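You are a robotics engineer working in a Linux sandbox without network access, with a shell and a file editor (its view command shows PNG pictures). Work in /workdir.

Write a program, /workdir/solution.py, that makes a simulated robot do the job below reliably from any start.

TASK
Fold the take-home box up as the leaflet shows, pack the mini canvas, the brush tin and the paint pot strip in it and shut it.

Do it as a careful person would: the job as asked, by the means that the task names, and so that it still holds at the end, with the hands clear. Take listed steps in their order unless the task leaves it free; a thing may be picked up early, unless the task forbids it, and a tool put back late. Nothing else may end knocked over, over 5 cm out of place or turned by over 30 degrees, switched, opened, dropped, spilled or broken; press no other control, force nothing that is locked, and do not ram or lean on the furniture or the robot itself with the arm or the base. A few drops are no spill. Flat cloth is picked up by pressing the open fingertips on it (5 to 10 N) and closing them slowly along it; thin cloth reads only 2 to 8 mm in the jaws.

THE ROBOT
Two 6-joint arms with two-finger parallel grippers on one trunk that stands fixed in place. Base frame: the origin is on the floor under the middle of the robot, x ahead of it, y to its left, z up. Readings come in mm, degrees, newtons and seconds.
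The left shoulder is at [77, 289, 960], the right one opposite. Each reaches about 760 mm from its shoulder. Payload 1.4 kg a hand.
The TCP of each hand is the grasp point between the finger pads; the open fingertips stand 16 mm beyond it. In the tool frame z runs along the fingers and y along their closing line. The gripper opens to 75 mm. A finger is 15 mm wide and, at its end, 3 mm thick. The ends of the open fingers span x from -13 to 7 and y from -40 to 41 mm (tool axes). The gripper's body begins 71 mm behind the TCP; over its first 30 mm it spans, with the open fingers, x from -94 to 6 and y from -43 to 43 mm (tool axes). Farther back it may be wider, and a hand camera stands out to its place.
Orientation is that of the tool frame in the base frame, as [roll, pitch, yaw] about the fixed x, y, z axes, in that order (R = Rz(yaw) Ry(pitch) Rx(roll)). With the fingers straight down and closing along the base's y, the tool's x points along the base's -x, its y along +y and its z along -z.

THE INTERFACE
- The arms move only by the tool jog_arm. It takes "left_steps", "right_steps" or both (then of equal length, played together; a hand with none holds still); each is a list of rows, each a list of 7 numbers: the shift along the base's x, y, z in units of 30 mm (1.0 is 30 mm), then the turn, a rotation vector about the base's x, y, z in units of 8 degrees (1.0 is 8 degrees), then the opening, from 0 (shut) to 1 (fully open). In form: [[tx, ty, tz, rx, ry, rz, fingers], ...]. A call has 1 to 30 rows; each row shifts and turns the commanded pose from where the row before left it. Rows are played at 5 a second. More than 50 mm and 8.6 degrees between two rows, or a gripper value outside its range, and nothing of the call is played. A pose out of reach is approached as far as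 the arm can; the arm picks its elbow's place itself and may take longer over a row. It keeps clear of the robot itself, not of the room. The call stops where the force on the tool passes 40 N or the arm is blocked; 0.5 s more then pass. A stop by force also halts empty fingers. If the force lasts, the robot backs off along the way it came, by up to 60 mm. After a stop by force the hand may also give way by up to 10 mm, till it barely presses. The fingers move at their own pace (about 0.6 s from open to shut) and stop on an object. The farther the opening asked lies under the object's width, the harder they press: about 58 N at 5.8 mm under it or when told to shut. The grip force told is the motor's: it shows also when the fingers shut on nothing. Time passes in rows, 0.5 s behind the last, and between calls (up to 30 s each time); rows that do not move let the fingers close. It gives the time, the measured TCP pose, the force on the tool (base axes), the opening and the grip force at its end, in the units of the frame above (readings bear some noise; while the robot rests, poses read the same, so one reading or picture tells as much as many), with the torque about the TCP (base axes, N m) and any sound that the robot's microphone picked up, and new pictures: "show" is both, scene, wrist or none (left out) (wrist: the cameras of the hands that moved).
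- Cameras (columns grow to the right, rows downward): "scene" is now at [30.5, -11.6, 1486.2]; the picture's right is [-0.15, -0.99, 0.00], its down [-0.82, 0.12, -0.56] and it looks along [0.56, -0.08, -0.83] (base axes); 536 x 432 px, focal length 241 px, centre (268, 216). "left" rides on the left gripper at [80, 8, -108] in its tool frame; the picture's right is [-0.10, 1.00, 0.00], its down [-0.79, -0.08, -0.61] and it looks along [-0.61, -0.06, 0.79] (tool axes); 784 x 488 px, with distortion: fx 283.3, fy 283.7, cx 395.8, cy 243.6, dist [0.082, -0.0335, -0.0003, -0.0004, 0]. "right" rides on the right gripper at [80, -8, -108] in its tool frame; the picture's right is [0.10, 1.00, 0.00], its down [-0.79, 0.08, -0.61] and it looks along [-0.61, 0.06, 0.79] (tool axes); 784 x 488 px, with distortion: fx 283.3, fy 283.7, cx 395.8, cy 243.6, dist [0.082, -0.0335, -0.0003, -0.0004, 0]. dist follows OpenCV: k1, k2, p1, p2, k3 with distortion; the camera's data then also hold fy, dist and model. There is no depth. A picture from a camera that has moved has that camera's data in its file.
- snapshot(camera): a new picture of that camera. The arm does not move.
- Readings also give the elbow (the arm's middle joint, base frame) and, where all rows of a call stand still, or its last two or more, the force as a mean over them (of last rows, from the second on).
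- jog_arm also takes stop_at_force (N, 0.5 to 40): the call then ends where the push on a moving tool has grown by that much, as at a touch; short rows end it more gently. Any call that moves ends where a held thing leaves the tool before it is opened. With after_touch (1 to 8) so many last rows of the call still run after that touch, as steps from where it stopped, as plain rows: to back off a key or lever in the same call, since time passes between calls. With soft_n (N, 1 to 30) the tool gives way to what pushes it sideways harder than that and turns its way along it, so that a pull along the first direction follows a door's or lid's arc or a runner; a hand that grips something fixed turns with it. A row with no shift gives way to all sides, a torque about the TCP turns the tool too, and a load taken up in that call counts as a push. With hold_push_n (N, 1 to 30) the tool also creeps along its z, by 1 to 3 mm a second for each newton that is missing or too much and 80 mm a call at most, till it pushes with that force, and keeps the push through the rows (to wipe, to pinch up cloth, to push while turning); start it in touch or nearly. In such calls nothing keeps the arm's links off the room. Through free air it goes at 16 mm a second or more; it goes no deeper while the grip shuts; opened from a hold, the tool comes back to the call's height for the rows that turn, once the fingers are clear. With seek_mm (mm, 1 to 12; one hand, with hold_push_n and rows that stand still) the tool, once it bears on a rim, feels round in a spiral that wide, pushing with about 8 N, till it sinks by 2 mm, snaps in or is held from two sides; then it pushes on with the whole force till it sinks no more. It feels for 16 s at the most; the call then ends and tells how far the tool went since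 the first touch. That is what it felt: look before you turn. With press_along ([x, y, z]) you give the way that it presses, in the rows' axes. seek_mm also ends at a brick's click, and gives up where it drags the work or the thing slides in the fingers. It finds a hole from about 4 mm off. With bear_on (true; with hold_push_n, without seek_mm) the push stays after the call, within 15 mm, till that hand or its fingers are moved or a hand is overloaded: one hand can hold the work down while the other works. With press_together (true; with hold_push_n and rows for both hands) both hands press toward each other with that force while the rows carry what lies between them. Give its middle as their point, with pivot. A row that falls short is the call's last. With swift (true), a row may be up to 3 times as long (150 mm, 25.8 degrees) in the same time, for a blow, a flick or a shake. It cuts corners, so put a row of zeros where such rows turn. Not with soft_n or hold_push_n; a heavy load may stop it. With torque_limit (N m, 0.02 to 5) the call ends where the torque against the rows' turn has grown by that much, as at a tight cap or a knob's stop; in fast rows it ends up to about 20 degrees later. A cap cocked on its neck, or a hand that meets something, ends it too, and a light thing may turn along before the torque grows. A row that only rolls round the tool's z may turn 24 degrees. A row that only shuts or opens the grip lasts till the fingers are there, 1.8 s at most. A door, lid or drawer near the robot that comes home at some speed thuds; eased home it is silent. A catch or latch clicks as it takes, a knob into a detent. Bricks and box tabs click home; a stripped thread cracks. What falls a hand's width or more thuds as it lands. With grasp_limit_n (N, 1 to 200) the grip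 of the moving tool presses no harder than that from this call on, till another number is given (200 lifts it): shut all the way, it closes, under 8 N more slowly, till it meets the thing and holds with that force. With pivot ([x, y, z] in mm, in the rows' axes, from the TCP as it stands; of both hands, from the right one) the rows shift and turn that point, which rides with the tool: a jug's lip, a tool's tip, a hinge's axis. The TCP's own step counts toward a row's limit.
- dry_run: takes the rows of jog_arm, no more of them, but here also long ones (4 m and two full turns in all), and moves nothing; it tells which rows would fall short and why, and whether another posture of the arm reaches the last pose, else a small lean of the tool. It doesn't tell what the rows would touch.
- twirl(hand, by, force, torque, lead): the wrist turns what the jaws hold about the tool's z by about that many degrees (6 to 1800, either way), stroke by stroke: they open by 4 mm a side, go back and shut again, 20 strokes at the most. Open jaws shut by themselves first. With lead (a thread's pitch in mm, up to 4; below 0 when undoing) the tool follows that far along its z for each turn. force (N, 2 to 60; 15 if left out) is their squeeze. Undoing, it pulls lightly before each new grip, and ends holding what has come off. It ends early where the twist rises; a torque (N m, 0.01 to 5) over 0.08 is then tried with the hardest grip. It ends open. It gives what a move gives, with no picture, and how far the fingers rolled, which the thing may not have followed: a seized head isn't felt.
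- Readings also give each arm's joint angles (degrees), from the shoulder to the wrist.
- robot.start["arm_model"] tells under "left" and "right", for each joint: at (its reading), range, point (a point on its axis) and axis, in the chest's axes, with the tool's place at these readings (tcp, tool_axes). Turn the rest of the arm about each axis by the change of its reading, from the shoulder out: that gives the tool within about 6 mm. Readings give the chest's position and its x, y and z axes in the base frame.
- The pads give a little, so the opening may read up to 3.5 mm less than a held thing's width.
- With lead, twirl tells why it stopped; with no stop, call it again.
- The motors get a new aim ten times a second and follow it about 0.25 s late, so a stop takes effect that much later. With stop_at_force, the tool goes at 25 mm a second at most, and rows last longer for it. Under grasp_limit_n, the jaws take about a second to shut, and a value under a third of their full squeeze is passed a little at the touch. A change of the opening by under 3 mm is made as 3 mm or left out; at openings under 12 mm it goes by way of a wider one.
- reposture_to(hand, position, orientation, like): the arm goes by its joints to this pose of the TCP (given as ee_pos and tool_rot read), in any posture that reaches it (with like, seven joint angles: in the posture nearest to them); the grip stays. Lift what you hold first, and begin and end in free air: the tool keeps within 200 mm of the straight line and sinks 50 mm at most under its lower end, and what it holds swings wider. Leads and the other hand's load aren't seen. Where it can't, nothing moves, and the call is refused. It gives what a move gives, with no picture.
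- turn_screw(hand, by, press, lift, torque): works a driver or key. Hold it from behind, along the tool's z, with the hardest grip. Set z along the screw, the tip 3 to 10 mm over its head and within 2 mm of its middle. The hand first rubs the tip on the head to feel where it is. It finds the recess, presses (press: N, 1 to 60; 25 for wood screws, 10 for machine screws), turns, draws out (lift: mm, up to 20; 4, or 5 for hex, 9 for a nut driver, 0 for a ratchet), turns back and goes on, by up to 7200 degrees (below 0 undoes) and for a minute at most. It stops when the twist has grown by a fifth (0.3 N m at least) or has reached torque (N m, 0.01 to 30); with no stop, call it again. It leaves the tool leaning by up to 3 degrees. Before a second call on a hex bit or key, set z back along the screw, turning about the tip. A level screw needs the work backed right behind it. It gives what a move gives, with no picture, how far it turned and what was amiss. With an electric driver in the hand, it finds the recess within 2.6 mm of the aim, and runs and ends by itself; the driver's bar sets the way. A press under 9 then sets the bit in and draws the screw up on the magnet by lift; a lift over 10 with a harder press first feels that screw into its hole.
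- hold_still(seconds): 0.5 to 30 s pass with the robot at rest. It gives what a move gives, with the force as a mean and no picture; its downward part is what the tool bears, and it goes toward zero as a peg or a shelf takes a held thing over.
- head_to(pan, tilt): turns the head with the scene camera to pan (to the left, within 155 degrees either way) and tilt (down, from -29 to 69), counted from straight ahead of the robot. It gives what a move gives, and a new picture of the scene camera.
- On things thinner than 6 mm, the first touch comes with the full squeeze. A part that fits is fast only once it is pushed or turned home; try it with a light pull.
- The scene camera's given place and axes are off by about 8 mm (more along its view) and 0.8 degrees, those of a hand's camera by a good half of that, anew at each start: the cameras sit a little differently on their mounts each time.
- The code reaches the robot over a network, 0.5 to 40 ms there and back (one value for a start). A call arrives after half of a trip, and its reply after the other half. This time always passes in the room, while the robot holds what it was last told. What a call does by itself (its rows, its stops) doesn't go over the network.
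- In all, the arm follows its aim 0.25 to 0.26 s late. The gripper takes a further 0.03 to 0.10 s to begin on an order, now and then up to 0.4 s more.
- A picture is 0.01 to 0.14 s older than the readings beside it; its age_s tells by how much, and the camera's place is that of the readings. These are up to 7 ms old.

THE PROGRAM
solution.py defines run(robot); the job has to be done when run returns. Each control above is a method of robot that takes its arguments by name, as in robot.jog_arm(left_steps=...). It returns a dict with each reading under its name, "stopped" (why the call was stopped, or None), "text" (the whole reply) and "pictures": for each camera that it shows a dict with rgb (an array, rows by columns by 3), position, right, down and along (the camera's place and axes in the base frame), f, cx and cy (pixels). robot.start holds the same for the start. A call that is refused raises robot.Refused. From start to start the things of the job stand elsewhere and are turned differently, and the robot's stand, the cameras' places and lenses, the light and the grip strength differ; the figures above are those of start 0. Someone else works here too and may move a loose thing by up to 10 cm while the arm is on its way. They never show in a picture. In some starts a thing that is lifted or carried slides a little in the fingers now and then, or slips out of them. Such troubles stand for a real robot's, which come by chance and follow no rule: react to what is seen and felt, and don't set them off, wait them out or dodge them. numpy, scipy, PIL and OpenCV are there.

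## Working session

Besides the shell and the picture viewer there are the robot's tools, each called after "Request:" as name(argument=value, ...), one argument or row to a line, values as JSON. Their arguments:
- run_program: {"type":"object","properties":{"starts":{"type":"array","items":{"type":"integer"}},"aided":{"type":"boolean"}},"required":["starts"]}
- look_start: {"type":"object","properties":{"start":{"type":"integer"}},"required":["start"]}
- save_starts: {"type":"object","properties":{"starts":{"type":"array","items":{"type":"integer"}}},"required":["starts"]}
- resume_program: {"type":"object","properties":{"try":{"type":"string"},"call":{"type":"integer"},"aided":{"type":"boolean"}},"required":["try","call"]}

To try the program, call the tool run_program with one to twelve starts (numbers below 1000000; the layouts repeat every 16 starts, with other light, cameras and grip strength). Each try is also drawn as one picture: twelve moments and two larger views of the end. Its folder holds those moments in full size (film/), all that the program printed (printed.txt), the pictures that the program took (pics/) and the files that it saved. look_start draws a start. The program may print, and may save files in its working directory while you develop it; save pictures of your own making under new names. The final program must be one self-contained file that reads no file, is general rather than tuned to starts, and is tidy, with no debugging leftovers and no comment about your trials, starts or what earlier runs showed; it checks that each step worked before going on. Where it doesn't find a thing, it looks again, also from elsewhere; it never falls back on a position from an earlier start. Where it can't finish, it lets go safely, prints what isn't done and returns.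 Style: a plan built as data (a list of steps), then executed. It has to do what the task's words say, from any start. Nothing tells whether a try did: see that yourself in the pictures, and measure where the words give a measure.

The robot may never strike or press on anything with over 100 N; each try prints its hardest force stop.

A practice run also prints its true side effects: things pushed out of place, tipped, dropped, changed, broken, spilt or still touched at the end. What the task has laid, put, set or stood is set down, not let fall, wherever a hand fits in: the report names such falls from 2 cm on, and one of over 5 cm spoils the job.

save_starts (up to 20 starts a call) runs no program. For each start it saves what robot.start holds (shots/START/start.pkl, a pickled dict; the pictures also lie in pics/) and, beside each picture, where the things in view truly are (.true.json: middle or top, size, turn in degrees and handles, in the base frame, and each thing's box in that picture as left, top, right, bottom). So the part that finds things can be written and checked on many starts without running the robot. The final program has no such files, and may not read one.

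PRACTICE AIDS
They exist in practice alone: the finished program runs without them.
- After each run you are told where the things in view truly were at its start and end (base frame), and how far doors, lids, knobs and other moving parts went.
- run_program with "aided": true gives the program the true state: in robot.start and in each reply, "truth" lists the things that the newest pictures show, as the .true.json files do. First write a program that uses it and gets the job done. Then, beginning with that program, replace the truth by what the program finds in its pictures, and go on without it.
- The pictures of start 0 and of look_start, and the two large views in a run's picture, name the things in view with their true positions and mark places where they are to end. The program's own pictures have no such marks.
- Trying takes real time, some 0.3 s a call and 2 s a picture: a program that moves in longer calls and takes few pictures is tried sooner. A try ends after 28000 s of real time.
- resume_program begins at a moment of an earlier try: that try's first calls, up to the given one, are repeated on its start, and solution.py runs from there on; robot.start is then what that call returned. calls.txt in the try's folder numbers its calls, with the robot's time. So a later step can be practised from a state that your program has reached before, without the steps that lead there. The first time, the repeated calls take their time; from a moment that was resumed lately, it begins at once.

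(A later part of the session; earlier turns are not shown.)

```bash
cd /workdir/src; cut -c1-190 ../runs/079_start3/log.txt | grep -v ' aim ' | sed -n 14,230p
```

```text
48 mount [  77.1    6.1 -105.5] was [  80.7    8.5 -106.8] 
CKPT 5 48 == calibrate the right hand t=67
62 mount [ 79.4  -7.  -97.1] was [  80.7   -7.1 -109.1] 
CKPT 6 62 == fold the far side up t=89
73 look [197,230|75,98%] off=4.7,1.6,0.5  box=369,-153,731,179,0
73 stroke sideF from -0: [59 56  0  1] 
79 top r -91,3,20 e=9,3,-7/1,-2,-0 F=0,-0,16 g=44.9/0 box=355,-155,731,181,0
86 look [239,227|95,99%] off=4.9,1.2,0.4  box=364,-151,731,180,0
86 stroke sideF from -2: [59 56  0  1] 
91 top r -88,2,24 e=12,1,-3/1,-2,-1 F=6,-1,23 g=48.5/16 sideF=56 box=348,-153,731,181,0
98 look [245,225|94,97%] off=5.1,1.4,0.1 sideF:17/21 sideF=21 box=361,-149,731,180,0
98 stroke sideF from 17: [71. 44.  0.  1.] 
104 top r -87,-1,21 e=7,-1,-3/0,-1,0 F=-2,-0,17 g=51.5/2 sideF=58 box=345,-151,731,181,0
111 unexplained back 0 sideF=27 box=355,-148,732,180,0
111 look [289,262|87,90%] off=4.8,1.2,0.3 sideF:48/27 
111 stroke sideF from 48: [137  25   0   1] 
117 top r -64,-0,5 e=2,-0,-3/-1,-0,-0 F=-6,-1,12 g=15.5/0 sideF=12 box=359,-144,731,180,0
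124 look [265,237|92,98%] off=4.4,1.9,-0.3  box=361,-143,731,180,0
124 stroke sideF from 8: [59 56  0  1] 
130 top r -91,3,23 e=9,3,-4/1,-1,-0 F=2,-0,19 g=47.6/9 sideF=70 box=350,-143,731,180,0
137 unexplained front 0 sideF=36 box=361,-138,732,179,0
137 unexplained back 0 
137 look [308,276|89,91%] off=4.0,1.6,0.3 sideF:46/36 
148 unexplained front 0 box=366,-151,731,178,0
148 unexplained back 0 
148 look [293,278|88,93%] off=4.2,1.1,0.5 sideF:46/36 
148 stroke sideF from 46: [137  25   0   1] 
154 top r -69,-0,7 e=-1,0,-1/-1,0,-0 F=-6,0,11 g=17.3/2 sideF=114 box=361,-151,731,179,0
161 look [303,280|94,96%] off=3.8,1.6,0.0  sideF=65 box=359,-150,731,179,0
161 stroke sideF from 64: [137  25   0   1] 
167 top r -59,-1,10 e=-1,-1,-0/-1,-0,-0 F=-4,0,10 g=27.9/2 sideF=125 box=352,-150,731,179,0
174 look [313,273|96,94%] off=4.5,1.6,0.5  sideF=72
185 look [323,282|96,98%] off=4.3,2.1,0.3  box=366,-154,731,178,0
185 stroke sideF from 69: [137  25   0   1] 
191 top r -57,1,10 e=-1,1,-1/-1,0,-0 F=-5,-0,10 g=29.6/1 sideF=133 box=364,-153,731,178,0
198 look [310,258|93,88%] off=4.6,1.5,-0.4  sideF=78 box=362,-152,731,179,0
CKPT 7 198 == fold the near side up t=342
209 look [314,273|94,90%] off=4.2,1.0,-0.0  box=379,-153,731,178,0
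209 stroke sideN from 1: [47 44  0 -1] 
214 top r 106,-1,23 e=1,-1,-1/-0,-0,-0 F=7,1,14 g=48.7/10 sideN=47 box=377,-153,731,178,0
221 look [328,271|94,92%] off=3.5,1.0,0.1 sideF:74/78 sideN=23
221 stroke sideN from 24: [81. 44.  0. -1.] 
226 top r 93,-1,23 e=2,-1,-1/0,-0,-0 F=6,1,18 g=49.8/0 sideN=77
233 look [393,329|90,86%] off=4.5,1.2,0.1  sideN=42
233 stroke sideN from 41: [137  30   0  -1] 
239 top r 71,-1,9 e=2,-1,1/0,-1,0 F=4,-1,21 g=14.9/6 sideN=135
246 look [395,287|91,77%] off=3.9,0.8,0.2  sideN=77 fearN=-1 bearN=-1 box=379,-153,731,178,0
CKPT 8 246 == turn the near back ear in t=432
252 hold l 56,-188,2 e=1,-0,-2/0,-0,-0 F=0,-1,20 g=0.0/36 
256 grip (-1, 0, 0) r 88,117,31 e=1,-1,-1/-0,-0,-0 F=-0,2,2 g=2.1/50 sideN=90
260 top r 77,59,32 e=-2,-0,0/-0,1,-1 F=-2,-1,-1 g=2.2/50 sideN=87 bearN=162 box=381,-153,733,179,0
268 look [391,290|90,82%] off=4.4,0.6,-0.2 sideF:74/78 bearN:99/95 sideN=78 bearN=95
CKPT 9 268 == turn the far back ear in t=482
273 grip (1, 0, 0) r -89,138,33 e=-2,0,1/-0,0,-0 F=3,-1,3 g=2.5/26 sideF=88 front=-1
277 top r -73,36,35 e=1,-4,2/0,-0,1 F=-3,-3,-1 g=2.4/27 bearF=163
285 look [403,308|91,83%] off=4.2,0.4,-0.3  sideF=78 bearF=95
CKPT 10 285 == turn the far front ear in t=521
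290 grip (1, 0, 24) r -66,-137,33 e=1,-3,1/-0,-0,1 F=-4,-1,-1 g=2.2/51 sideF=88 fearF=24
293 top r -58,-41,33 e=1,5,0/0,-1,0 F=2,4,1 g=2.2/50 fearF=147 front=1 back=-2
301 look [389,285|90,79%] off=4.2,0.6,-0.1 fearF:79/84 sideF=79 fearF=84 back=-0
CKPT 11 301 == turn the near front ear in t=556
310 hold l -57,-188,3 e=-2,0,-0/0,0,0 F=3,-2,21 g=0.0/36 
314 grip (-1, 0, 0) r 87,-118,31 e=0,0,-1/-0,0,0 F=3,0,1 g=2.1/50 sideN=89 fearN=0 front=-0
317 top r 70,-65,32 e=1,-1,-0/0,-1,-1 F=-2,-2,-1 g=2.1/50 fearN=144
325 look [402,324|92,84%] off=4.4,1.4,0.0 fearF:79/84 bearF:99/95 sideN=78 fearN=83
CKPT 12 325 == crease the wall top t=603
339 lifted r 87,14,52 e=-1,1,0/0,0,0 F=1,1,1 g=2.1/50 sideN=85 back=2 box=382,-156,747,179,6
341 under l 17,-184,15 e=-1,-1,1/0,0,0 F=2,-1,2 g=0.0/37 box=380,-157,747,179,5
348 look [383,299|89,81%] off=7.7,0.4,-0.5 front:9/3 inner:4/1 sideN=78 front=3 box=381,-159,738,178,3
353 hold r 23,-124,2 e=1,-0,-2/0,-0,0 F=3,-2,21 g=0.0/38 sideF=81 front=0 top=11 inner=10 back=-0 box=382,-160,732,178,0
363 up l 13,-146,49 e=-4,3,6/1,1,-0 F=-2,-2,-2 g=0.0/37 top=75 inner=12
371 look [404,320|93,85%] off=4.5,-0.0,0.3 fearF:79/84 bearF:99/95 front:4/0 top:18/41 inner:17/1 sideF=79 top=41 inner=1
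CKPT 13 371 == fold the front wall up and roll it over  t=670
376 hold r 19,20,3 e=1,0,-0/0,-0,0 F=0,1,24 g=0.0/37 
397 up l 23,-101,31 e=5,-4,-15/-3,-1,0 F=1,-2,-3 g=0.0/36 fearN=84 fearF=86 front=70
CKPT u 397 399 open l 17,-80,65 e=-1,1,-3/-0,1,0 F=-1,-3,-2 g=50.7/0 sideN=76 fearN=90 fearF=89 front=84 top=45
401 curl 60 l 17,-70,66 e=-1,5,4/2,1,-1 F=3,-3,1 g=50.6/1 fearN=102 fearF=100 front=91 top=49 inner=3
403 curl 75 l 16,-69,60 e=-1,3,3/1,1,-0 F=3,-2,4 g=47.7/0 sideN=80 sideF=81 fearN=104 fearF=103 top=61 inner=7
405 curl 90 l 17,-69,57 e=-1,3,6/1,0,0 F=3,-2,6 g=47.9/2 sideN=83 sideF=83 fearN=107 fearF=105 top=66 inner=13
407 curl 100 l 15,-72,45 e=-3,-0,-3/0,0,0 F=2,0,8 g=45.4/2 sideN=92 sideF=91 fearN=104 fearF=102 front=88 top=86 inner=20
409 curl 110 l 15,-71,45 e=-3,1,2/1,0,0 F=3,2,12 g=43.3/4 top=84 inner=23
411 curl 120 l 15,-73,42 e=-3,0,5/1,0,0 F=2,2,12 g=40.8/3 fearN=101 fearF=99 top=77 inner=38
413 curl 130 l 18,-88,17 e=-0,-12,-15/-3,-0,0 F=0,0,4 g=38.1/2 sideN=90 sideF=90 fearN=90 fearF=90 front=89 top=92 inner=69
415 curl 145 l 19,-85,17 e=1,-6,-11/-2,-0,0 F=3,-2,3 g=32.3/1 
417 curl 160 l 18,-82,17 e=0,1,-9/-1,1,-0 F=-3,5,-0 g=24.7/1 
   ! 418 stopped in row 4 (left hand): the held thing left the tool; the comman
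420 curl 170 l 16,-88,17 e=0,0,-0/-0,0,-0 F=0,-0,-0 g=18.3/0 sideN=88 sideF=88 top=70 inner=105
422 curl 180 l 16,-86,18 e=-1,2,-4/0,0,0 F=-4,6,-0 g=10.9/7 inner=107
425 low l 19,-85,12 e=1,-3,0/-1,-0,0 F=3,-5,1 g=25.8/0 
431 shut l 15,-87,12 e=-3,-1,3/0,1,0 F=0,2,-0 g=8.5/50 top=72
441 unexplained front 25 
441 unexplained inner 10 
441 unexplained fearF 83 
441 look [410,343|93,78%] off=6.8,-0.4,-0.4 sideN:81/88 fearF:83/90 bearN:99/95 bearF:101/95 front:86/90 
CKPT 14 441 == click the tabs into their slots t=748
449 shut r 43,-90,8 e=-2,-1,0/-0,0,-0 F=2,1,2 g=9.1/12 
451 a12 g0 F0 r 37,-91,12 e=-8,-3,4/-0,2,-0 F=3,0,2 g=8.7/31 top=73 box=389,-159,734,177,1
453 a16 g0 F4 r 37,-92,9 e=-7,-3,2/-0,2,-0 F=3,1,6 g=8.7/31 box=389,-159,731,177,0
455 a19 g0 F10 r 37,-92,10 e=-7,-4,3/-1,2,-0 F=3,1,14 g=8.7/31 
457 a22 g0 F16 r 36,-91,15 e=-8,-3,7/0,2,0 F=3,1,22 g=8.7/31 box=390,-160,737,178,3
459 a22 g0 F22 r 37,-90,14 e=-7,-3,6/0,2,0 F=3,1,26 g=8.7/31 inner=106
   ! 460 stopped in row 4 (right hand): the arm was blocked; the commanded pose
462 a22 g0 F28 r 36,-91,16 e=-0,-0,0/-0,0,-0 F=0,-0,5 g=8.7/31 top=75
   ! 463 stopped in row 7 (right hand): the arm was blocked (hand on something  heard: click, click
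465 a22 g14 F28 r 36,-91,14 e=0,-0,0/-0,-0,-0 F=-0,-0,5 g=13.6/0 top=91 inner=88 box=393,-158,732,178,0
   ! 466 stopped in row 7 (right hand): the arm was blocked (hand on something 
468 a22 g20 F28 r 36,-91,14 e=-0,-0,0/-0,-0,-0 F=0,1,4 g=19.6/0 sideN=90 sideF=90 top=92 inner=87 box=393,-156,733,178,1
   ! 469 stopped in row 7 (right hand): the arm was blocked (hand on something 
471 a22 g30 F28 r 37,-93,14 e=-0,-0,0/0,0,0 F=0,1,5 g=29.5/0 back=-2 box=394,-151,734,178,2
477 unexplained front 25 back=-0 box=384,-158,731,180,0
477 unexplained inner 9 
477 unexplained fearN 89 
477 look [391,317|82,76%] off=4.7,0.2,-0.2 bearF:100/95 top:73/93 inner:106/86 
CKPT 15 477 == fold the far wing in t=790
488 look [372,298|82,75%] off=4.1,-0.1,0.2 bearF:101/95 top:74/93 inner:106/86 box=378,-155,731,180,0
488 stroke wingF from 1: [59 56  0  1] 
494 top r -88,217,18 e=6,2,-6/1,1,-1 F=2,-2,16 g=35.0/0 
501 look [380,302|83,79%] off=4.3,-0.8,0.0 bearF:101/95 top:74/93 inner:105/86 
501 stroke wingF from 3: [59 56  0  1] 
   ! 507 stopped in row 11 (right hand): the arm was blocked (hand on something
508 top r -92,219,20 e=-0,-0,0/0,0,0 F=1,-1,1 g=36.2/0 
515 look [379,331|86,79%] off=4.4,-1.5,0.4 bearN:98/95 bearF:101/95 top:75/93 inner:105/86 box=376,-153,731,177,0
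515 stroke wingF from 2: [59 56  0  1] 
   ! 521 stopped in row 11 (right hand): the arm was blocked (hand on something
522 top r -88,216,18 e=-0,0,0/0,0,-0 F=2,-1,2 g=37.4/0 
529 look [372,347|85,82%] off=4.7,-1.3,-0.5 bearF:101/95 top:76/93 inner:105/86 box=374,-152,731,177,0
529 stroke wingF from 2: [59 56  0  1] 
   ! 534 stopped in row 4 (right hand): the force on the tool passed its limit 
535 top r -104,217,-0 e=0,-0,0/-0,-0,-0 F=2,-0,0 g=55.9/0 
542 look [437,298|92,79%] off=4.4,-0.2,0.1 fearN:85/90 bearN:98/95 bearF:101/95 front:84/90 top:77/93 inner:106/86 
542 stroke wingF from 3: [59 56  0  1] 
547 top r -85,215,19 e=9,0,-4/0,-1,0 F=3,-2,15 g=40.3/16 wingF=59 box=366,-151,732,176,0
554 look [430,307|88,81%] off=3.9,0.6,-0.0 fearN:84/90 fearF:85/90 bearN:99/95 bearF:101/95 front:84/90 top:78/93 inner:106/86 wingF:40/30 wingF=30 box=372,-155,732,178,0
554 stroke wingF from 40: [159.  44.   0.   1.] 
560 top r -54,215,6 e=2,-0,-2/-0,-0,0 F=-0,-1,13 g=8.1/9 wingF=150 box=367,-154,732,178,0
567 look [471,305|89,78%] off=4.0,0.1,0.5 fearN:83/90 fearF:85/90 bearN:98/95 bearF:101/95 front:84/90 top:79/93 inner:105/86 wingF:80/86 wingF=86
567 stroke wingF from 80: [164.  35.   0.   1.] 
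572 top r -49,215,5 e=-1,-0,-2/-0,0,-0 F=-1,-0,14 g=12.5/12 wingF=155 box=365,-152,732,178,0
579 look [471,326|89,81%] off=3.5,-0.0,-0.3 fearN:84/90 fearF:84/90 bearF:100/95 front:84/90 top:79/93 inner:105/86 wingF=92
CKPT 16 579 == fold the near wing in t=994
579 stroke wingN from 0: [59 56  0 -1] 
586 top r 97,213,24 e=3,-1,1/-0,-1,-0 F=5,-1,14 g=38.9/13 wingN=60
593 look [461,324|87,82%] off=3.8,-0.5,-0.3 fearN:83/90 fearF:83/90 bearN:98/95 bearF:101/95 front:84/90 top:80/93 inner:104/86 wingN=32
593 stroke wingN from 29: [154.  44.   0.   1.] 
596 unexplained front 83 
600 top r 68,214,14 e=7,-1,5/-1,-2,0 F=2,2,26 g=5.4/27 wingN=143
607 look [504,341|88,77%] off=3.9,-0.6,-0.2 fearN:84/90 fearF:83/90 bearN:99/95 bearF:101/94 front:84/90 top:80/93 inner:104/86 wingN=86
CKPT 17 607 == fold the flap in t=1049
607 stroke flap from -2: [59 56  0  1] 
614 top r -27,319,20 e=-26,-9,-3/-3,8,-0 F=0,1,17 g=36.9/0 flap=14 wingF=56 box=367,-142,732,181,0
621 look [508,335|89,74%] off=4.2,0.1,-0.2 fearN:84/90 fearF:84/90 bearF:102/94 front:84/90 top:81/93 inner:103/86 flap:9/14 wingF:90/73 wingF=73 box=364,-144,731,180,0
632 look [480,327|83,71%] off=4.7,-1.1,0.3 fearN:84/90 fearF:82/90 bearF:102/94 front:83/90 top:81/93 inner:103/86 flap:9/14 wingF:89/73 box=371,-149,731,179,0
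632 stroke flap from 9: [59 56  0  1] 
   ! 639 stopped in row 11 (right hand): the held thing left the tool; the comm
640 top r -3,321,23 e=-0,0,0/-0,-0,0 F=1,-1,2 g=37.2/3 flap=75 wingF=58 box=372,-144,732,179,0
647 unexplained front 84 flap=41 wingF=73 box=374,-143,731,181,0
647 unexplained wingF 89 
647 look [482,331|86,73%] off=4.2,-1.1,-0.0 fearN:85/90 fearF:84/90 bearN:99/94 bearF:101/94 front:84/90 top:81/93 inner:103/86 wingF:122/73 
CKPT 18 647 == keep the near back ear in t=1112
CKPT 19 647 == keep the far back ear in t=1112
CKPT 20 647 == bring the tub within reach of both hands t=1112
658 look [515,346|88,77%] off=3.6,0.6,-0.0 fearN:84/90 fearF:84/90 bearF:101/94 front:84/90 top:81/93 inner:103/86 wingF:125/73 box=378,-98,731,182,0
CKPT 21 660 == pack the brush tin t=1129
663 look [378,487|83,79%] off=3.7,0.1,-0.1 fearN:86/90 top:84/93 inner:103/86 wingF:126/73 
665 sight brush tin [ 3.  1. -2.] 
665 carry left (0, -8, 0, 0) to [ 374. -118.  272.] at 424,240,3 true 417,246,738,3 
670 grip l -52,-342,7 e=-1,0,0/-0,0,-0 F=0,-0,5 g=35.3/24 
676 down l 15,11,7 e=2,-3,-2/-1,-0,-0 F=3,-4,5 g=35.3/24 
681 sight brush tin [  -2.     6.  -180.3] 
681 left it at 372,-112,272 true 364,-105,741,92 
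CKPT 22 681 == pack the mini canvas t=1169
685 look [389,520|83,80%] off=3.8,-0.6,-0.1 fearN:86/90 bearN:98/94 top:84/93 inner:103/86 flap:46/41 wingF:126/73 
687 sight mini canvas [ 1.  0. -1.] 
687 carry left (0, -8, 8, 0) to [ 426. -117.  272.] at 406,156,21 true 399,162,738,20 
691 grip l -29,-260,8 e=1,0,-2/-0,0,-0 F=-0,0,1 g=50.0/24 
697 down l -36,11,9 e=3,-1,-4/-1,-0,-0 F=-2,2,7 g=50.0/24 
703 sight mini canvas [  -1.     1.  -180.2] 
703 left it at 425,-116,272 true 414,-107,741,92 
CKPT 23 703 == pack the paint pot strip t=1205
709 look [511,333|85,74%] off=3.7,-0.2,-0.0 fearN:84/90 bearN:98/94 front:84/90 top:83/93 inner:101/86 wingF:125/73 
711 sight paint pot strip [5. 1. 0.] 
711 carry right (15, -15, 8, 0) to [ 335. -121.  452.] at 298,169,48 true 288,177,739,48 
716 grip r 77,-279,9 e=-1,-1,-0/-0,-0,-0 F=-2,0,4 g=23.2/24 
722 down r 57,16,12 e=3,2,0/0,-1,0 F=-0,2,7 g=23.2/24 
727 sight paint pot strip None 
730 left it at 332,-123,93 true 323,-119,742,93 
CKPT 24 730 == fold the back wall up t=1254
735 steady l 86,-59,40 e=-1,1,-0/0,0,-0 F=1,-1,9 g=2.5/16 
740 grip r -1,334,16 e=-1,-1,0/-0,1,-0 F=-1,2,-1 g=0.0/36 flap=15
750 unexplained front 87 
750 look [381,478|82,76%] off=4.7,-1.1,0.5 fearN:85/90 bearN:99/94 top:85/93 inner:103/86 flap:42/15 wingF:125/73 
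756 steady l 86,-60,40 e=0,0,-0/0,0,-0 F=-0,-1,11 g=2.4/22 box=380,-99,731,181,0
761 grip r -5,339,12 e=-5,3,-1/0,1,-0 F=1,-2,1 g=0.0/39 flap=13
771 look [356,466|81,77%] off=4.1,-0.6,0.3 fearN:85/90 bearN:99/94 top:85/93 inner:103/86 flap:42/13 wingF:124/73 
776 steady l 85,-59,40 e=-1,1,-0/0,0,-0 F=0,-2,13 g=2.4/21 
782 grip r -1,335,15 e=-1,-0,2/0,1,-0 F=-1,2,-1 g=0.0/37 
792 look [359,463|82,78%] off=3.9,-1.0,-0.3 fearN:85/90 bearN:99/94 top:85/93 inner:103/86 flap:42/12 wingF:124/73 
Traceback (most recent call last):
  File "solution.py", line 1828, in dev
    perform(job, step)
    ~~~~~~~^^^^^^^^^^^
  File "solution.py", line 1674, in perform
    raise Trouble(trouble)
<run_path>.Trouble: it did not come out right
FAILED fold the back wall up: Trouble('it did not come out right')
```

```bash
cd /workdir/src; cut -c1-170 ../runs/079_start14/log.txt | grep -v '^[0-9]* aim ' | grep -v unexplained | sed -n 2,215p
```

```text
2 table 360.0 736.0 302.0 [248|99%] off=0.0,0.0,0.0  box=511,-311,731,167,0
== find the hands t=2
== make room t=6
8 sight mini canvas [-9.  1. -1.] 
8 carry left (0, 0, 0, 0) to [490. 183.  90.] at 492,84,89 true 490,84,738,90 
13 grip l 128,-377,4 e=3,-1,-2/-0,-1,-0 F=0,-1,3 g=49.4/21 
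19 down l 151,-469,5 e=1,1,-1/0,-0,-0 F=1,-0,6 g=49.4/21 
24 sight mini canvas [-4. -2.  0.] 
24 left it at 486,181,90 true 483,177,738,90 
28 sight brush tin [-4. -4.  0.] 
28 carry left (-15, 22, 8, 180) to [590. 193.  49.] at 614,13,49 true 606,17,738,49 
33 grip l -16,-333,11 e=-5,2,1/0,1,-0 F=2,0,1 g=36.6/21 
39 down l 55,-503,13 e=1,1,3/0,-0,-0 F=1,0,6 g=36.0/24 
44 sight brush tin [ 2. -4.  0.] 
44 left it at 592,189,49 true 584,193,738,49 
47 sight paint pot strip None 
52 sight paint pot strip [2. 4. 0.] 
52 carry left (0, -15, 0, 0) to [430. 217.  -1.] at 490,-30,1 true 480,-35,739,1 
57 grip l 98,-263,8 e=-1,1,2/0,0,-0 F=-1,1,0 g=24.5/21 
63 down l 208,-490,20 e=-7,-0,13/-0,1,-0 F=2,0,19 g=24.5/21 
68 sight paint pot strip None 
73 left it at 434,221,5 true 423,217,744,5 
CKPT 3 73 == lay the blank straight t=126
84 look [240,181|97,99%] off=-1.4,0.2,0.2  box=466,-211,731,171,0
102 look [244,204|94,99%] off=-0.5,0.2,0.9  box=450,-166,732,180,0
CKPT 4 103 == calibrate the left hand t=167
116 mount [  81.6    5.4 -108.7] was [  79.7    6.9 -106.7] 
CKPT 5 116 == calibrate the right hand t=189
130 mount [  82.9   -7.8 -113.6] was [  80.1   -9.3 -109.4] 
CKPT 6 130 == fold the far side up t=212
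141 look [266,219|94,100%] off=0.1,1.6,1.0  box=411,-167,731,180,0
141 stroke sideF from -0: [59 56  0  1] 
147 top r -87,2,22 e=13,1,-5/3,-2,-1 F=6,-2,20 g=44.7/0 sideF=7 box=394,-170,732,181,0
154 look [159,221|67,99%] off=0.1,1.2,0.7  sideF=10 box=409,-168,731,180,0
154 stroke sideF from 8: [59 56  0  1] 
160 top r -86,2,25 e=14,1,-2/1,-1,-0 F=9,-1,23 g=47.0/12 sideF=69 box=393,-169,731,180,0
167 look [312,266|90,93%] off=0.4,0.7,0.7 sideF:47/37 
167 stroke sideF from 47: [137  25   0   1] 
173 top r -72,-2,11 e=-4,-2,3/-1,1,0 F=-5,0,12 g=40.9/10 sideF=63 box=381,-168,731,182,0
180 look [257,275|91,90%] off=0.6,1.1,0.7 sideF:45/36 sideF=36 box=387,-164,732,180,0
190 look [325,277|91,94%] off=0.4,1.1,1.2 sideF:46/36 box=412,-160,731,179,0
190 stroke sideF from 46: [137  25   0   1] 
196 top r -73,-2,11 e=-5,-2,3/-2,1,0 F=-6,-0,13 g=40.8/5 sideF=64 box=385,-163,731,182,0
203 look [259,275|91,90%] off=0.4,1.2,0.9 sideF:45/37 sideF=37 box=389,-159,731,180,0
214 look [310,276|91,95%] off=0.5,0.7,1.3 sideF:46/37 box=408,-161,731,179,0
214 stroke sideF from 46: [137  25   0   1] 
220 top r -65,-3,7 e=3,-2,-1/-1,-1,1 F=-6,-1,11 g=16.6/3 sideF=113 box=399,-162,731,180,0
227 look [283,289|95,96%] off=-0.1,0.5,1.0  sideF=64 box=398,-160,731,180,0
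227 stroke sideF from 63: [137  25   0   1] 
232 top r -58,-2,8 e=1,-2,-1/-1,-0,0 F=-5,-1,10 g=26.7/3 sideF=126 box=393,-161,731,181,0
239 look [283,276|93,95%] off=0.7,0.5,0.5  sideF=73 box=390,-159,731,181,0
CKPT 7 239 == fold the near side up t=411
250 look [284,282|92,91%] off=0.0,0.7,0.9  box=438,-159,731,179,0
250 stroke sideN from 1: [47 44  0  1] 
256 top r 106,3,21 e=1,3,-2/0,-0,0 F=6,1,13 g=48.0/12 sideN=48
263 look [318,268|93,93%] off=-0.8,-0.0,0.9 sideF:69/72 sideN=24
263 stroke sideN from 25: [ 83.  44. -15.   1.] 
269 top r 93,4,23 e=3,3,-1/1,-2,-0 F=6,0,22 g=49.4/6 sideN=78
276 look [375,302|89,82%] off=-0.4,0.4,1.0  sideN=42
276 stroke sideN from 42: [137  30   0   1] 
282 top r 74,3,7 e=5,3,-1/1,-2,0 F=5,-1,21 g=13.4/7 sideN=134
289 look [369,295|88,82%] off=0.7,-0.0,0.9  sideN=77
CKPT 8 289 == turn the near back ear in t=505
300 look [389,324|91,85%] off=-0.1,0.2,0.9  sideF=72 box=446,-215,731,177,0
311 look [383,320|92,84%] off=0.4,0.6,0.3  box=447,-230,731,177,0
317 hold l 52,-186,3 e=-3,2,-1/0,0,-0 F=2,-0,19 g=0.0/40 
322 grip (-1, 0, 0) r 88,119,31 e=1,1,-1/0,-0,-0 F=-0,1,3 g=2.0/54 sideN=89
326 top r 76,56,33 e=-3,-3,1/-1,1,-0 F=3,-0,-2 g=2.1/54 sideN=88 bearN=163 front=-4 inner=2 box=449,-230,734,177,1
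334 look [361,298|88,85%] off=0.6,-0.4,0.9  sideN=77 bearN=94 front=-1 inner=0 box=450,-230,732,177,0
CKPT 9 334 == turn the far back ear in t=581
339 grip (1, 0, 0) r -89,139,35 e=-2,1,3/0,0,-0 F=2,-1,3 g=2.1/54 sideF=88 front=-3
343 top r -73,36,36 e=1,-4,3/-1,-0,0 F=2,-2,3 g=2.0/54 bearF=164 front=-1
351 look [389,311|90,83%] off=0.7,-0.8,0.9 bearN:98/94 sideF=73 bearF=95
CKPT 10 351 == turn the far front ear in t=625
356 grip (1, 0, 0) r -88,-139,32 e=-1,-1,-0/-0,0,0 F=-0,0,3 g=2.1/54 sideF=89
359 top r -60,-45,33 e=-1,1,0/0,-0,1 F=-4,-2,0 g=2.1/54 fearF=147
367 look [382,305|91,83%] off=1.1,-0.6,0.1 fearF:79/83 bearF:99/95 sideF=73 fearF=83
CKPT 11 367 == turn the near front ear in t=662
376 hold l -56,-188,3 e=-1,-1,-1/0,-0,0 F=0,-1,16 g=0.0/39 
381 grip (-1, 0, 0) r 88,-116,32 e=1,2,0/0,-0,-1 F=2,2,-0 g=2.1/54 sideN=89
384 top r 71,-65,32 e=2,-1,-0/-0,-1,-0 F=-2,-3,-3 g=2.1/54 fearN=144 box=452,-231,732,178,0
392 look [382,335|91,86%] off=1.1,0.9,0.9 fearF:79/83 sideN=77 fearN=83
CKPT 12 392 == crease the wall top t=710
407 look [390,329|89,89%] off=0.1,0.9,1.2  box=411,-147,731,181,0
417 look [404,353|93,89%] off=-0.1,0.7,0.3  box=410,-135,731,182,0
423 poor aim [56|25%] r -0.9,0.1,-0.1,0.1,-1.2,0.3 
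429 lifted r 86,14,54 e=-2,1,1/0,0,0 F=-3,-1,-1 g=2.1/54 sideN=85 back=2 box=411,-137,748,182,6
431 under l 17,-183,14 e=-1,-0,0/0,-0,0 F=2,-1,1 g=0.0/41 
438 look [355,314|82,87%] off=3.5,0.1,0.5 front:8/3 sideN=77 front=3 lid=1 box=410,-138,738,181,3
443 hold r 25,-122,1 e=3,2,-3/1,0,0 F=8,-0,21 g=0.0/40 front=1 top=9 inner=8 back=-0 lid=0 box=414,-141,732,182,0
456 up l 15,-148,45 e=-3,0,3/0,1,0 F=-1,-2,-2 g=0.0/42 sideF=75 top=69 inner=12
464 look [389,338|90,88%] off=-0.1,0.7,0.8 fearF:79/82 front:4/0 top:19/38 inner:15/1 sideF=73 top=38 inner=1
CKPT 13 464 == fold the front wall up and roll it over  t=809
469 hold r 21,20,2 e=2,0,-2/-0,-1,-0 F=-0,1,24 g=0.0/41 
489 up l 14,-99,39 e=-4,-2,-7/-1,1,1 F=-3,-5,5 g=0.0/42 fearN=86 fearF=87 front=74 box=415,-143,731,182,0
CKPT u 489 491 open l 16,-78,67 e=-2,2,-1/-1,1,0 F=-1,-1,-2 g=51.7/0 sideN=76 fearN=91 fearF=92 front=85 top=44
493 curl 60 l 17,-68,66 e=-1,6,4/2,1,-0 F=3,-4,2 g=48.7/1 fearN=104 fearF=107 front=93 top=46 inner=3
495 curl 75 l 16,-67,61 e=-2,6,4/2,1,-0 F=3,-2,4 g=48.8/1 sideN=79 sideF=76 fearN=108 fearF=112 top=57 inner=7
497 curl 90 l 16,-66,60 e=-2,5,8/2,-0,-0 F=3,-2,7 g=46.1/2 sideN=81 sideF=79 fearN=112 fearF=116 top=61 inner=12
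499 curl 100 l 15,-67,59 e=-3,4,11/2,-0,0 F=2,-1,12 g=46.3/2 sideF=81 fearF=118 inner=17
501 curl 110 l 14,-82,51 e=-3,-9,9/-2,0,0 F=1,2,17 g=43.6/2 sideN=90 sideF=91 fearN=91 fearF=102 front=74 top=86 inner=24
503 curl 120 l 15,-82,51 e=-3,-8,14/-1,0,0 F=2,1,17 g=41.4/4 
505 curl 130 l 16,-81,51 e=-2,-6,18/-0,-0,0 F=2,-1,15 g=40.5/11 top=84 inner=27
507 curl 145 l 16,-82,51 e=-2,-4,23/0,-0,0 F=2,-3,14 g=33.2/10 fearN=90 fearF=100 front=76 top=82 inner=30
509 curl 160 l 14,-85,51 e=-4,-3,26/0,0,0 F=-2,4,8 g=25.9/8 fearF=89 front=78 inner=32
511 curl 170 l 14,-87,51 e=-4,-3,28/0,1,0 F=-1,2,9 g=20.4/13 top=78 inner=37
513 curl 180 l 14,-88,51 e=-4,-1,29/1,1,0 F=-1,2,9 g=16.1/25 front=80 top=70 inner=51
516 low l 15,-75,18 e=-3,6,6/1,1,0 F=-1,1,6 g=26.5/2 fearN=92 fearF=92 front=90 top=98 inner=56
   ! 517 stopped in row 3 (left hand): the held thing left the tool; the comman
   ! 521 stopped in row 3 (left hand): the held thing left the tool; the comman
   ! 523  heard: click, click
524 shut l 15,-84,16 e=-3,2,7/1,0,0 F=-5,3,13 g=8.7/54 sideN=89 sideF=89 fearN=90 fearF=90 top=81 inner=100
   ! 525 stopped in row 2 (left hand): the force on the tool passed its limit a
535 look [393,332|85,81%] off=0.3,-0.8,0.5 top:72/80 inner:107/99 
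CKPT 14 535 == click the tabs into their slots t=887
CKPT 15 535 == fold the far wing in t=887
546 look [389,334|85,80%] off=0.8,-0.8,0.5 top:72/80 inner:107/99 box=405,-159,731,182,0
546 stroke wingF from 1: [59 56  0  1] 
552 top r -87,214,21 e=7,-1,-2/0,0,0 F=7,-1,19 g=36.7/0 wingF=14 box=398,-160,732,182,0
559 look [379,347|84,84%] off=0.8,-1.0,0.3 top:72/80 inner:107/99 wingF:21/14 box=403,-162,732,182,0
559 stroke wingF from 21: [151.  44.   0.   1.] 
565 top r -72,212,19 e=-9,-3,10/-0,4,1 F=5,-4,23 g=40.1/11 wingF=62 box=386,-159,732,180,0
572 look [453,320|93,77%] off=1.2,-1.0,0.9 fearF:86/90 top:73/80 inner:108/99 wingF:42/33 inner=99 wingF=33 box=386,-164,732,182,0
583 look [415,353|88,82%] off=0.8,-1.2,0.8 top:72/80 inner:107/99 wingF:42/33 box=395,-162,731,182,0
583 stroke wingF from 42: [160.  44.   0.   1.] 
   ! 589 stopped in row 19 (right hand): the arm was blocked (hand on something
590 top r -77,211,24 e=-1,-0,2/0,0,0 F=-1,-1,2 g=21.3/6 wingF=97 box=385,-163,732,183,0
597 look [418,336|90,83%] off=0.6,-0.9,0.1 top:72/80 inner:108/99 wingF=56 box=379,-158,732,179,0
608 look [419,296|91,81%] off=-0.2,0.1,1.1 top:72/80 inner:108/99 wingF:52/56 box=393,-162,731,177,0
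608 stroke wingF from 52: [164.  40.   0.   1.] 
614 top r -48,213,7 e=1,-2,-1/-0,0,0 F=5,-3,20 g=9.8/15 wingF=164
621 look [395,336|86,82%] off=0.3,-0.7,0.2 top:72/80 inner:108/99 wingF=95 box=395,-163,731,178,0
CKPT 16 621 == fold the near wing in t=1041
632 look [416,294|88,79%] off=0.6,0.4,0.7 fearN:86/90 top:72/80 inner:108/99 box=433,-168,731,176,0
643 look [468,313|90,77%] off=1.1,-0.3,0.6 fearN:84/90 fearF:83/90 front:85/90 top:73/80 inner:110/99 
654 look [455,296|90,80%] off=0.5,-0.0,0.5 fearN:84/90 fearF:82/90 front:84/90 top:73/80 inner:110/99 
654 stroke wingN from 0: [47 44  0 -1] 
   ! 659  heard: thud
660 top r 106,197,0 e=8,-17,-20/-4,-1,-2 F=7,-2,9 g=35.1/0 box=288,-323,54,349,179
667 poor 30 [256,137|55,38%] off=147.7,142.2,-169.2 sideN:81/89 sideF:140/89 fearN:128/90 fearF:110/90 bearN:57/94 bearF:104/94 front:137/90 top:73/80 inner:107/99 flap:3
667 poor 120 [259,98|53,27%] off=148.1,105.5,-169.0 sideN:81/89 sideF:120/89 bearF:57/94 top:73/80 inner:110/99 flap:27/1 wingN:80/0 wingF:125/95 
671 poor 30 [242,210,122|60,47,35%] off=147.7,139.6,-169.1 sideN:75/89 sideF:124/89 fearN:126/90 fearF:145/90 bearN:178/94 bearF:103/94 front:136/90 top:65/80 inner:110/9
671 poor 120 [247,200,122|61,45,35%] off=147.9,139.9,-169.2 sideN:75/89 sideF:124/89 fearN:127/90 fearF:112/90 bearN:178/94 bearF:82/94 front:133/90 top:68/80 inner:110/9
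674 poor 30 [229,215,118|57,44,31%] off=148.0,131.2,-169.0 sideN:75/89 sideF:124/89 fearN:73/90 fearF:94/90 bearN:173/94 bearF:113/94 top:73/80 inner:110/99 flap:9/1 wing
674 poor 120 [238,217,136|57,45,33%] off=147.6,121.2,-169.1 sideN:75/89 sideF:124/89 fearN:63/90 fearF:55/90 bearN:175/94 bearF:162/94 front:68/90 inner:126/99 wingN:82/0
674 TROUBLE the box is not to be seen 
677 poor 30 [225,140|46,38%] off=147.0,125.1,-169.2 sideN:80/89 sideF:139/89 fearN:135/90 fearF:120/90 bearN:80/94 bearF:170/94 front:149/90 top:73/80 inner:105/99 flap:2
677 poor 120 [55,68|25,20%] off=36.7,204.5,-194.3 sideN:70/89 sideF:160/89 fearN:55/90 bearN:112/94 bearF:145/94 front:141/90 top:71/80 inner:110/99 back:37/-0 wingF:84/9
681 poor 30 [140,100,110|37,23,31%] off=156.1,146.1,-173.4 sideN:62/89 sideF:108/89 fearN:129/90 fearF:117/90 bearN:166/94 bearF:26/94 front:134/90 top:70/80 inner:110/99
681 poor 120 [176,236,79|48,46,31%] off=147.8,22.1,-169.0 sideN:80/89 sideF:113/89 fearN:130/90 fearF:147/90 bearN:175/94 bearF:144/94 front:145/90 inner:114/99 flap:35/1
684 poor 30 [133,96,109|32,20,27%] off=155.7,145.8,-173.2 sideN:64/89 sideF:108/89 fearN:131/90 fearF:117/90 bearN:166/94 bearF:87/94 front:130/90 top:73/80 inner:108/99 
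684 poor 120 [182,163,73|47,35,26%] off=148.0,23.7,-168.6 sideN:79/89 sideF:110/89 fearN:121/90 fearF:156/90 bearN:133/94 front:139/90 top:77/80 inner:111/99 flap:22/1 wi
Traceback (most recent call last):
  File "solution.py", line 1666, in perform
    step.action(job, *step.args)
    ~~~~~~~~~~~^^^^^^^^^^^^^^^^^
  File "solution.py", line 1375, in crease
    self.look(h, **{name: (0, 110)})
    ~~~~~~~~~^^^^^^^^^^^^^^^^^^^^^^^
  File "solution.py", line 1804, in l
    return look(self, *hands, **k)
  File "solution.py", line 1015, in look
    raise Trouble('the box is not to be seen')
<run_path>.Trouble: the box is not to be seen

During handling of the above exception, another exception occurred:

Traceback (most recent call last):
  File "solution.py", line 1828, in dev
    perform(job, step)
    ~~~~~~~^^^^^^^^^^^
  File "solution.py", line 1672, in perform
    job.start_over()
    ~~~~~~~~~~~~~~^^
  File "solution.py", line 1075, in start_over
    self.look('right', **{n: (a - 30, a + 30) for n, a in self.box.angle.items() if a > 8 and n not in ('back', 'lid')})
    ~~~~~~~~~^^^^^^^^^^^^^^^^^^^^^^^^^^^^^^^^^^^^^^^^^^^^^^^^^^^^^^^^^^^^^^^^^^^^^^^^^^^^^^^^^^^^^^^^^^^^^^^^^^^^^^^^^^^
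  File "solution.py", line 1804, in l
    return look(self, *hands, **k)
  File "solution.py", line 1015, in look
    raise Trouble('the box is not to be seen')
<run_path>.Trouble: the box is not to be seen
FAILED fold the near wing in: Trouble('the box is not to be seen')
```

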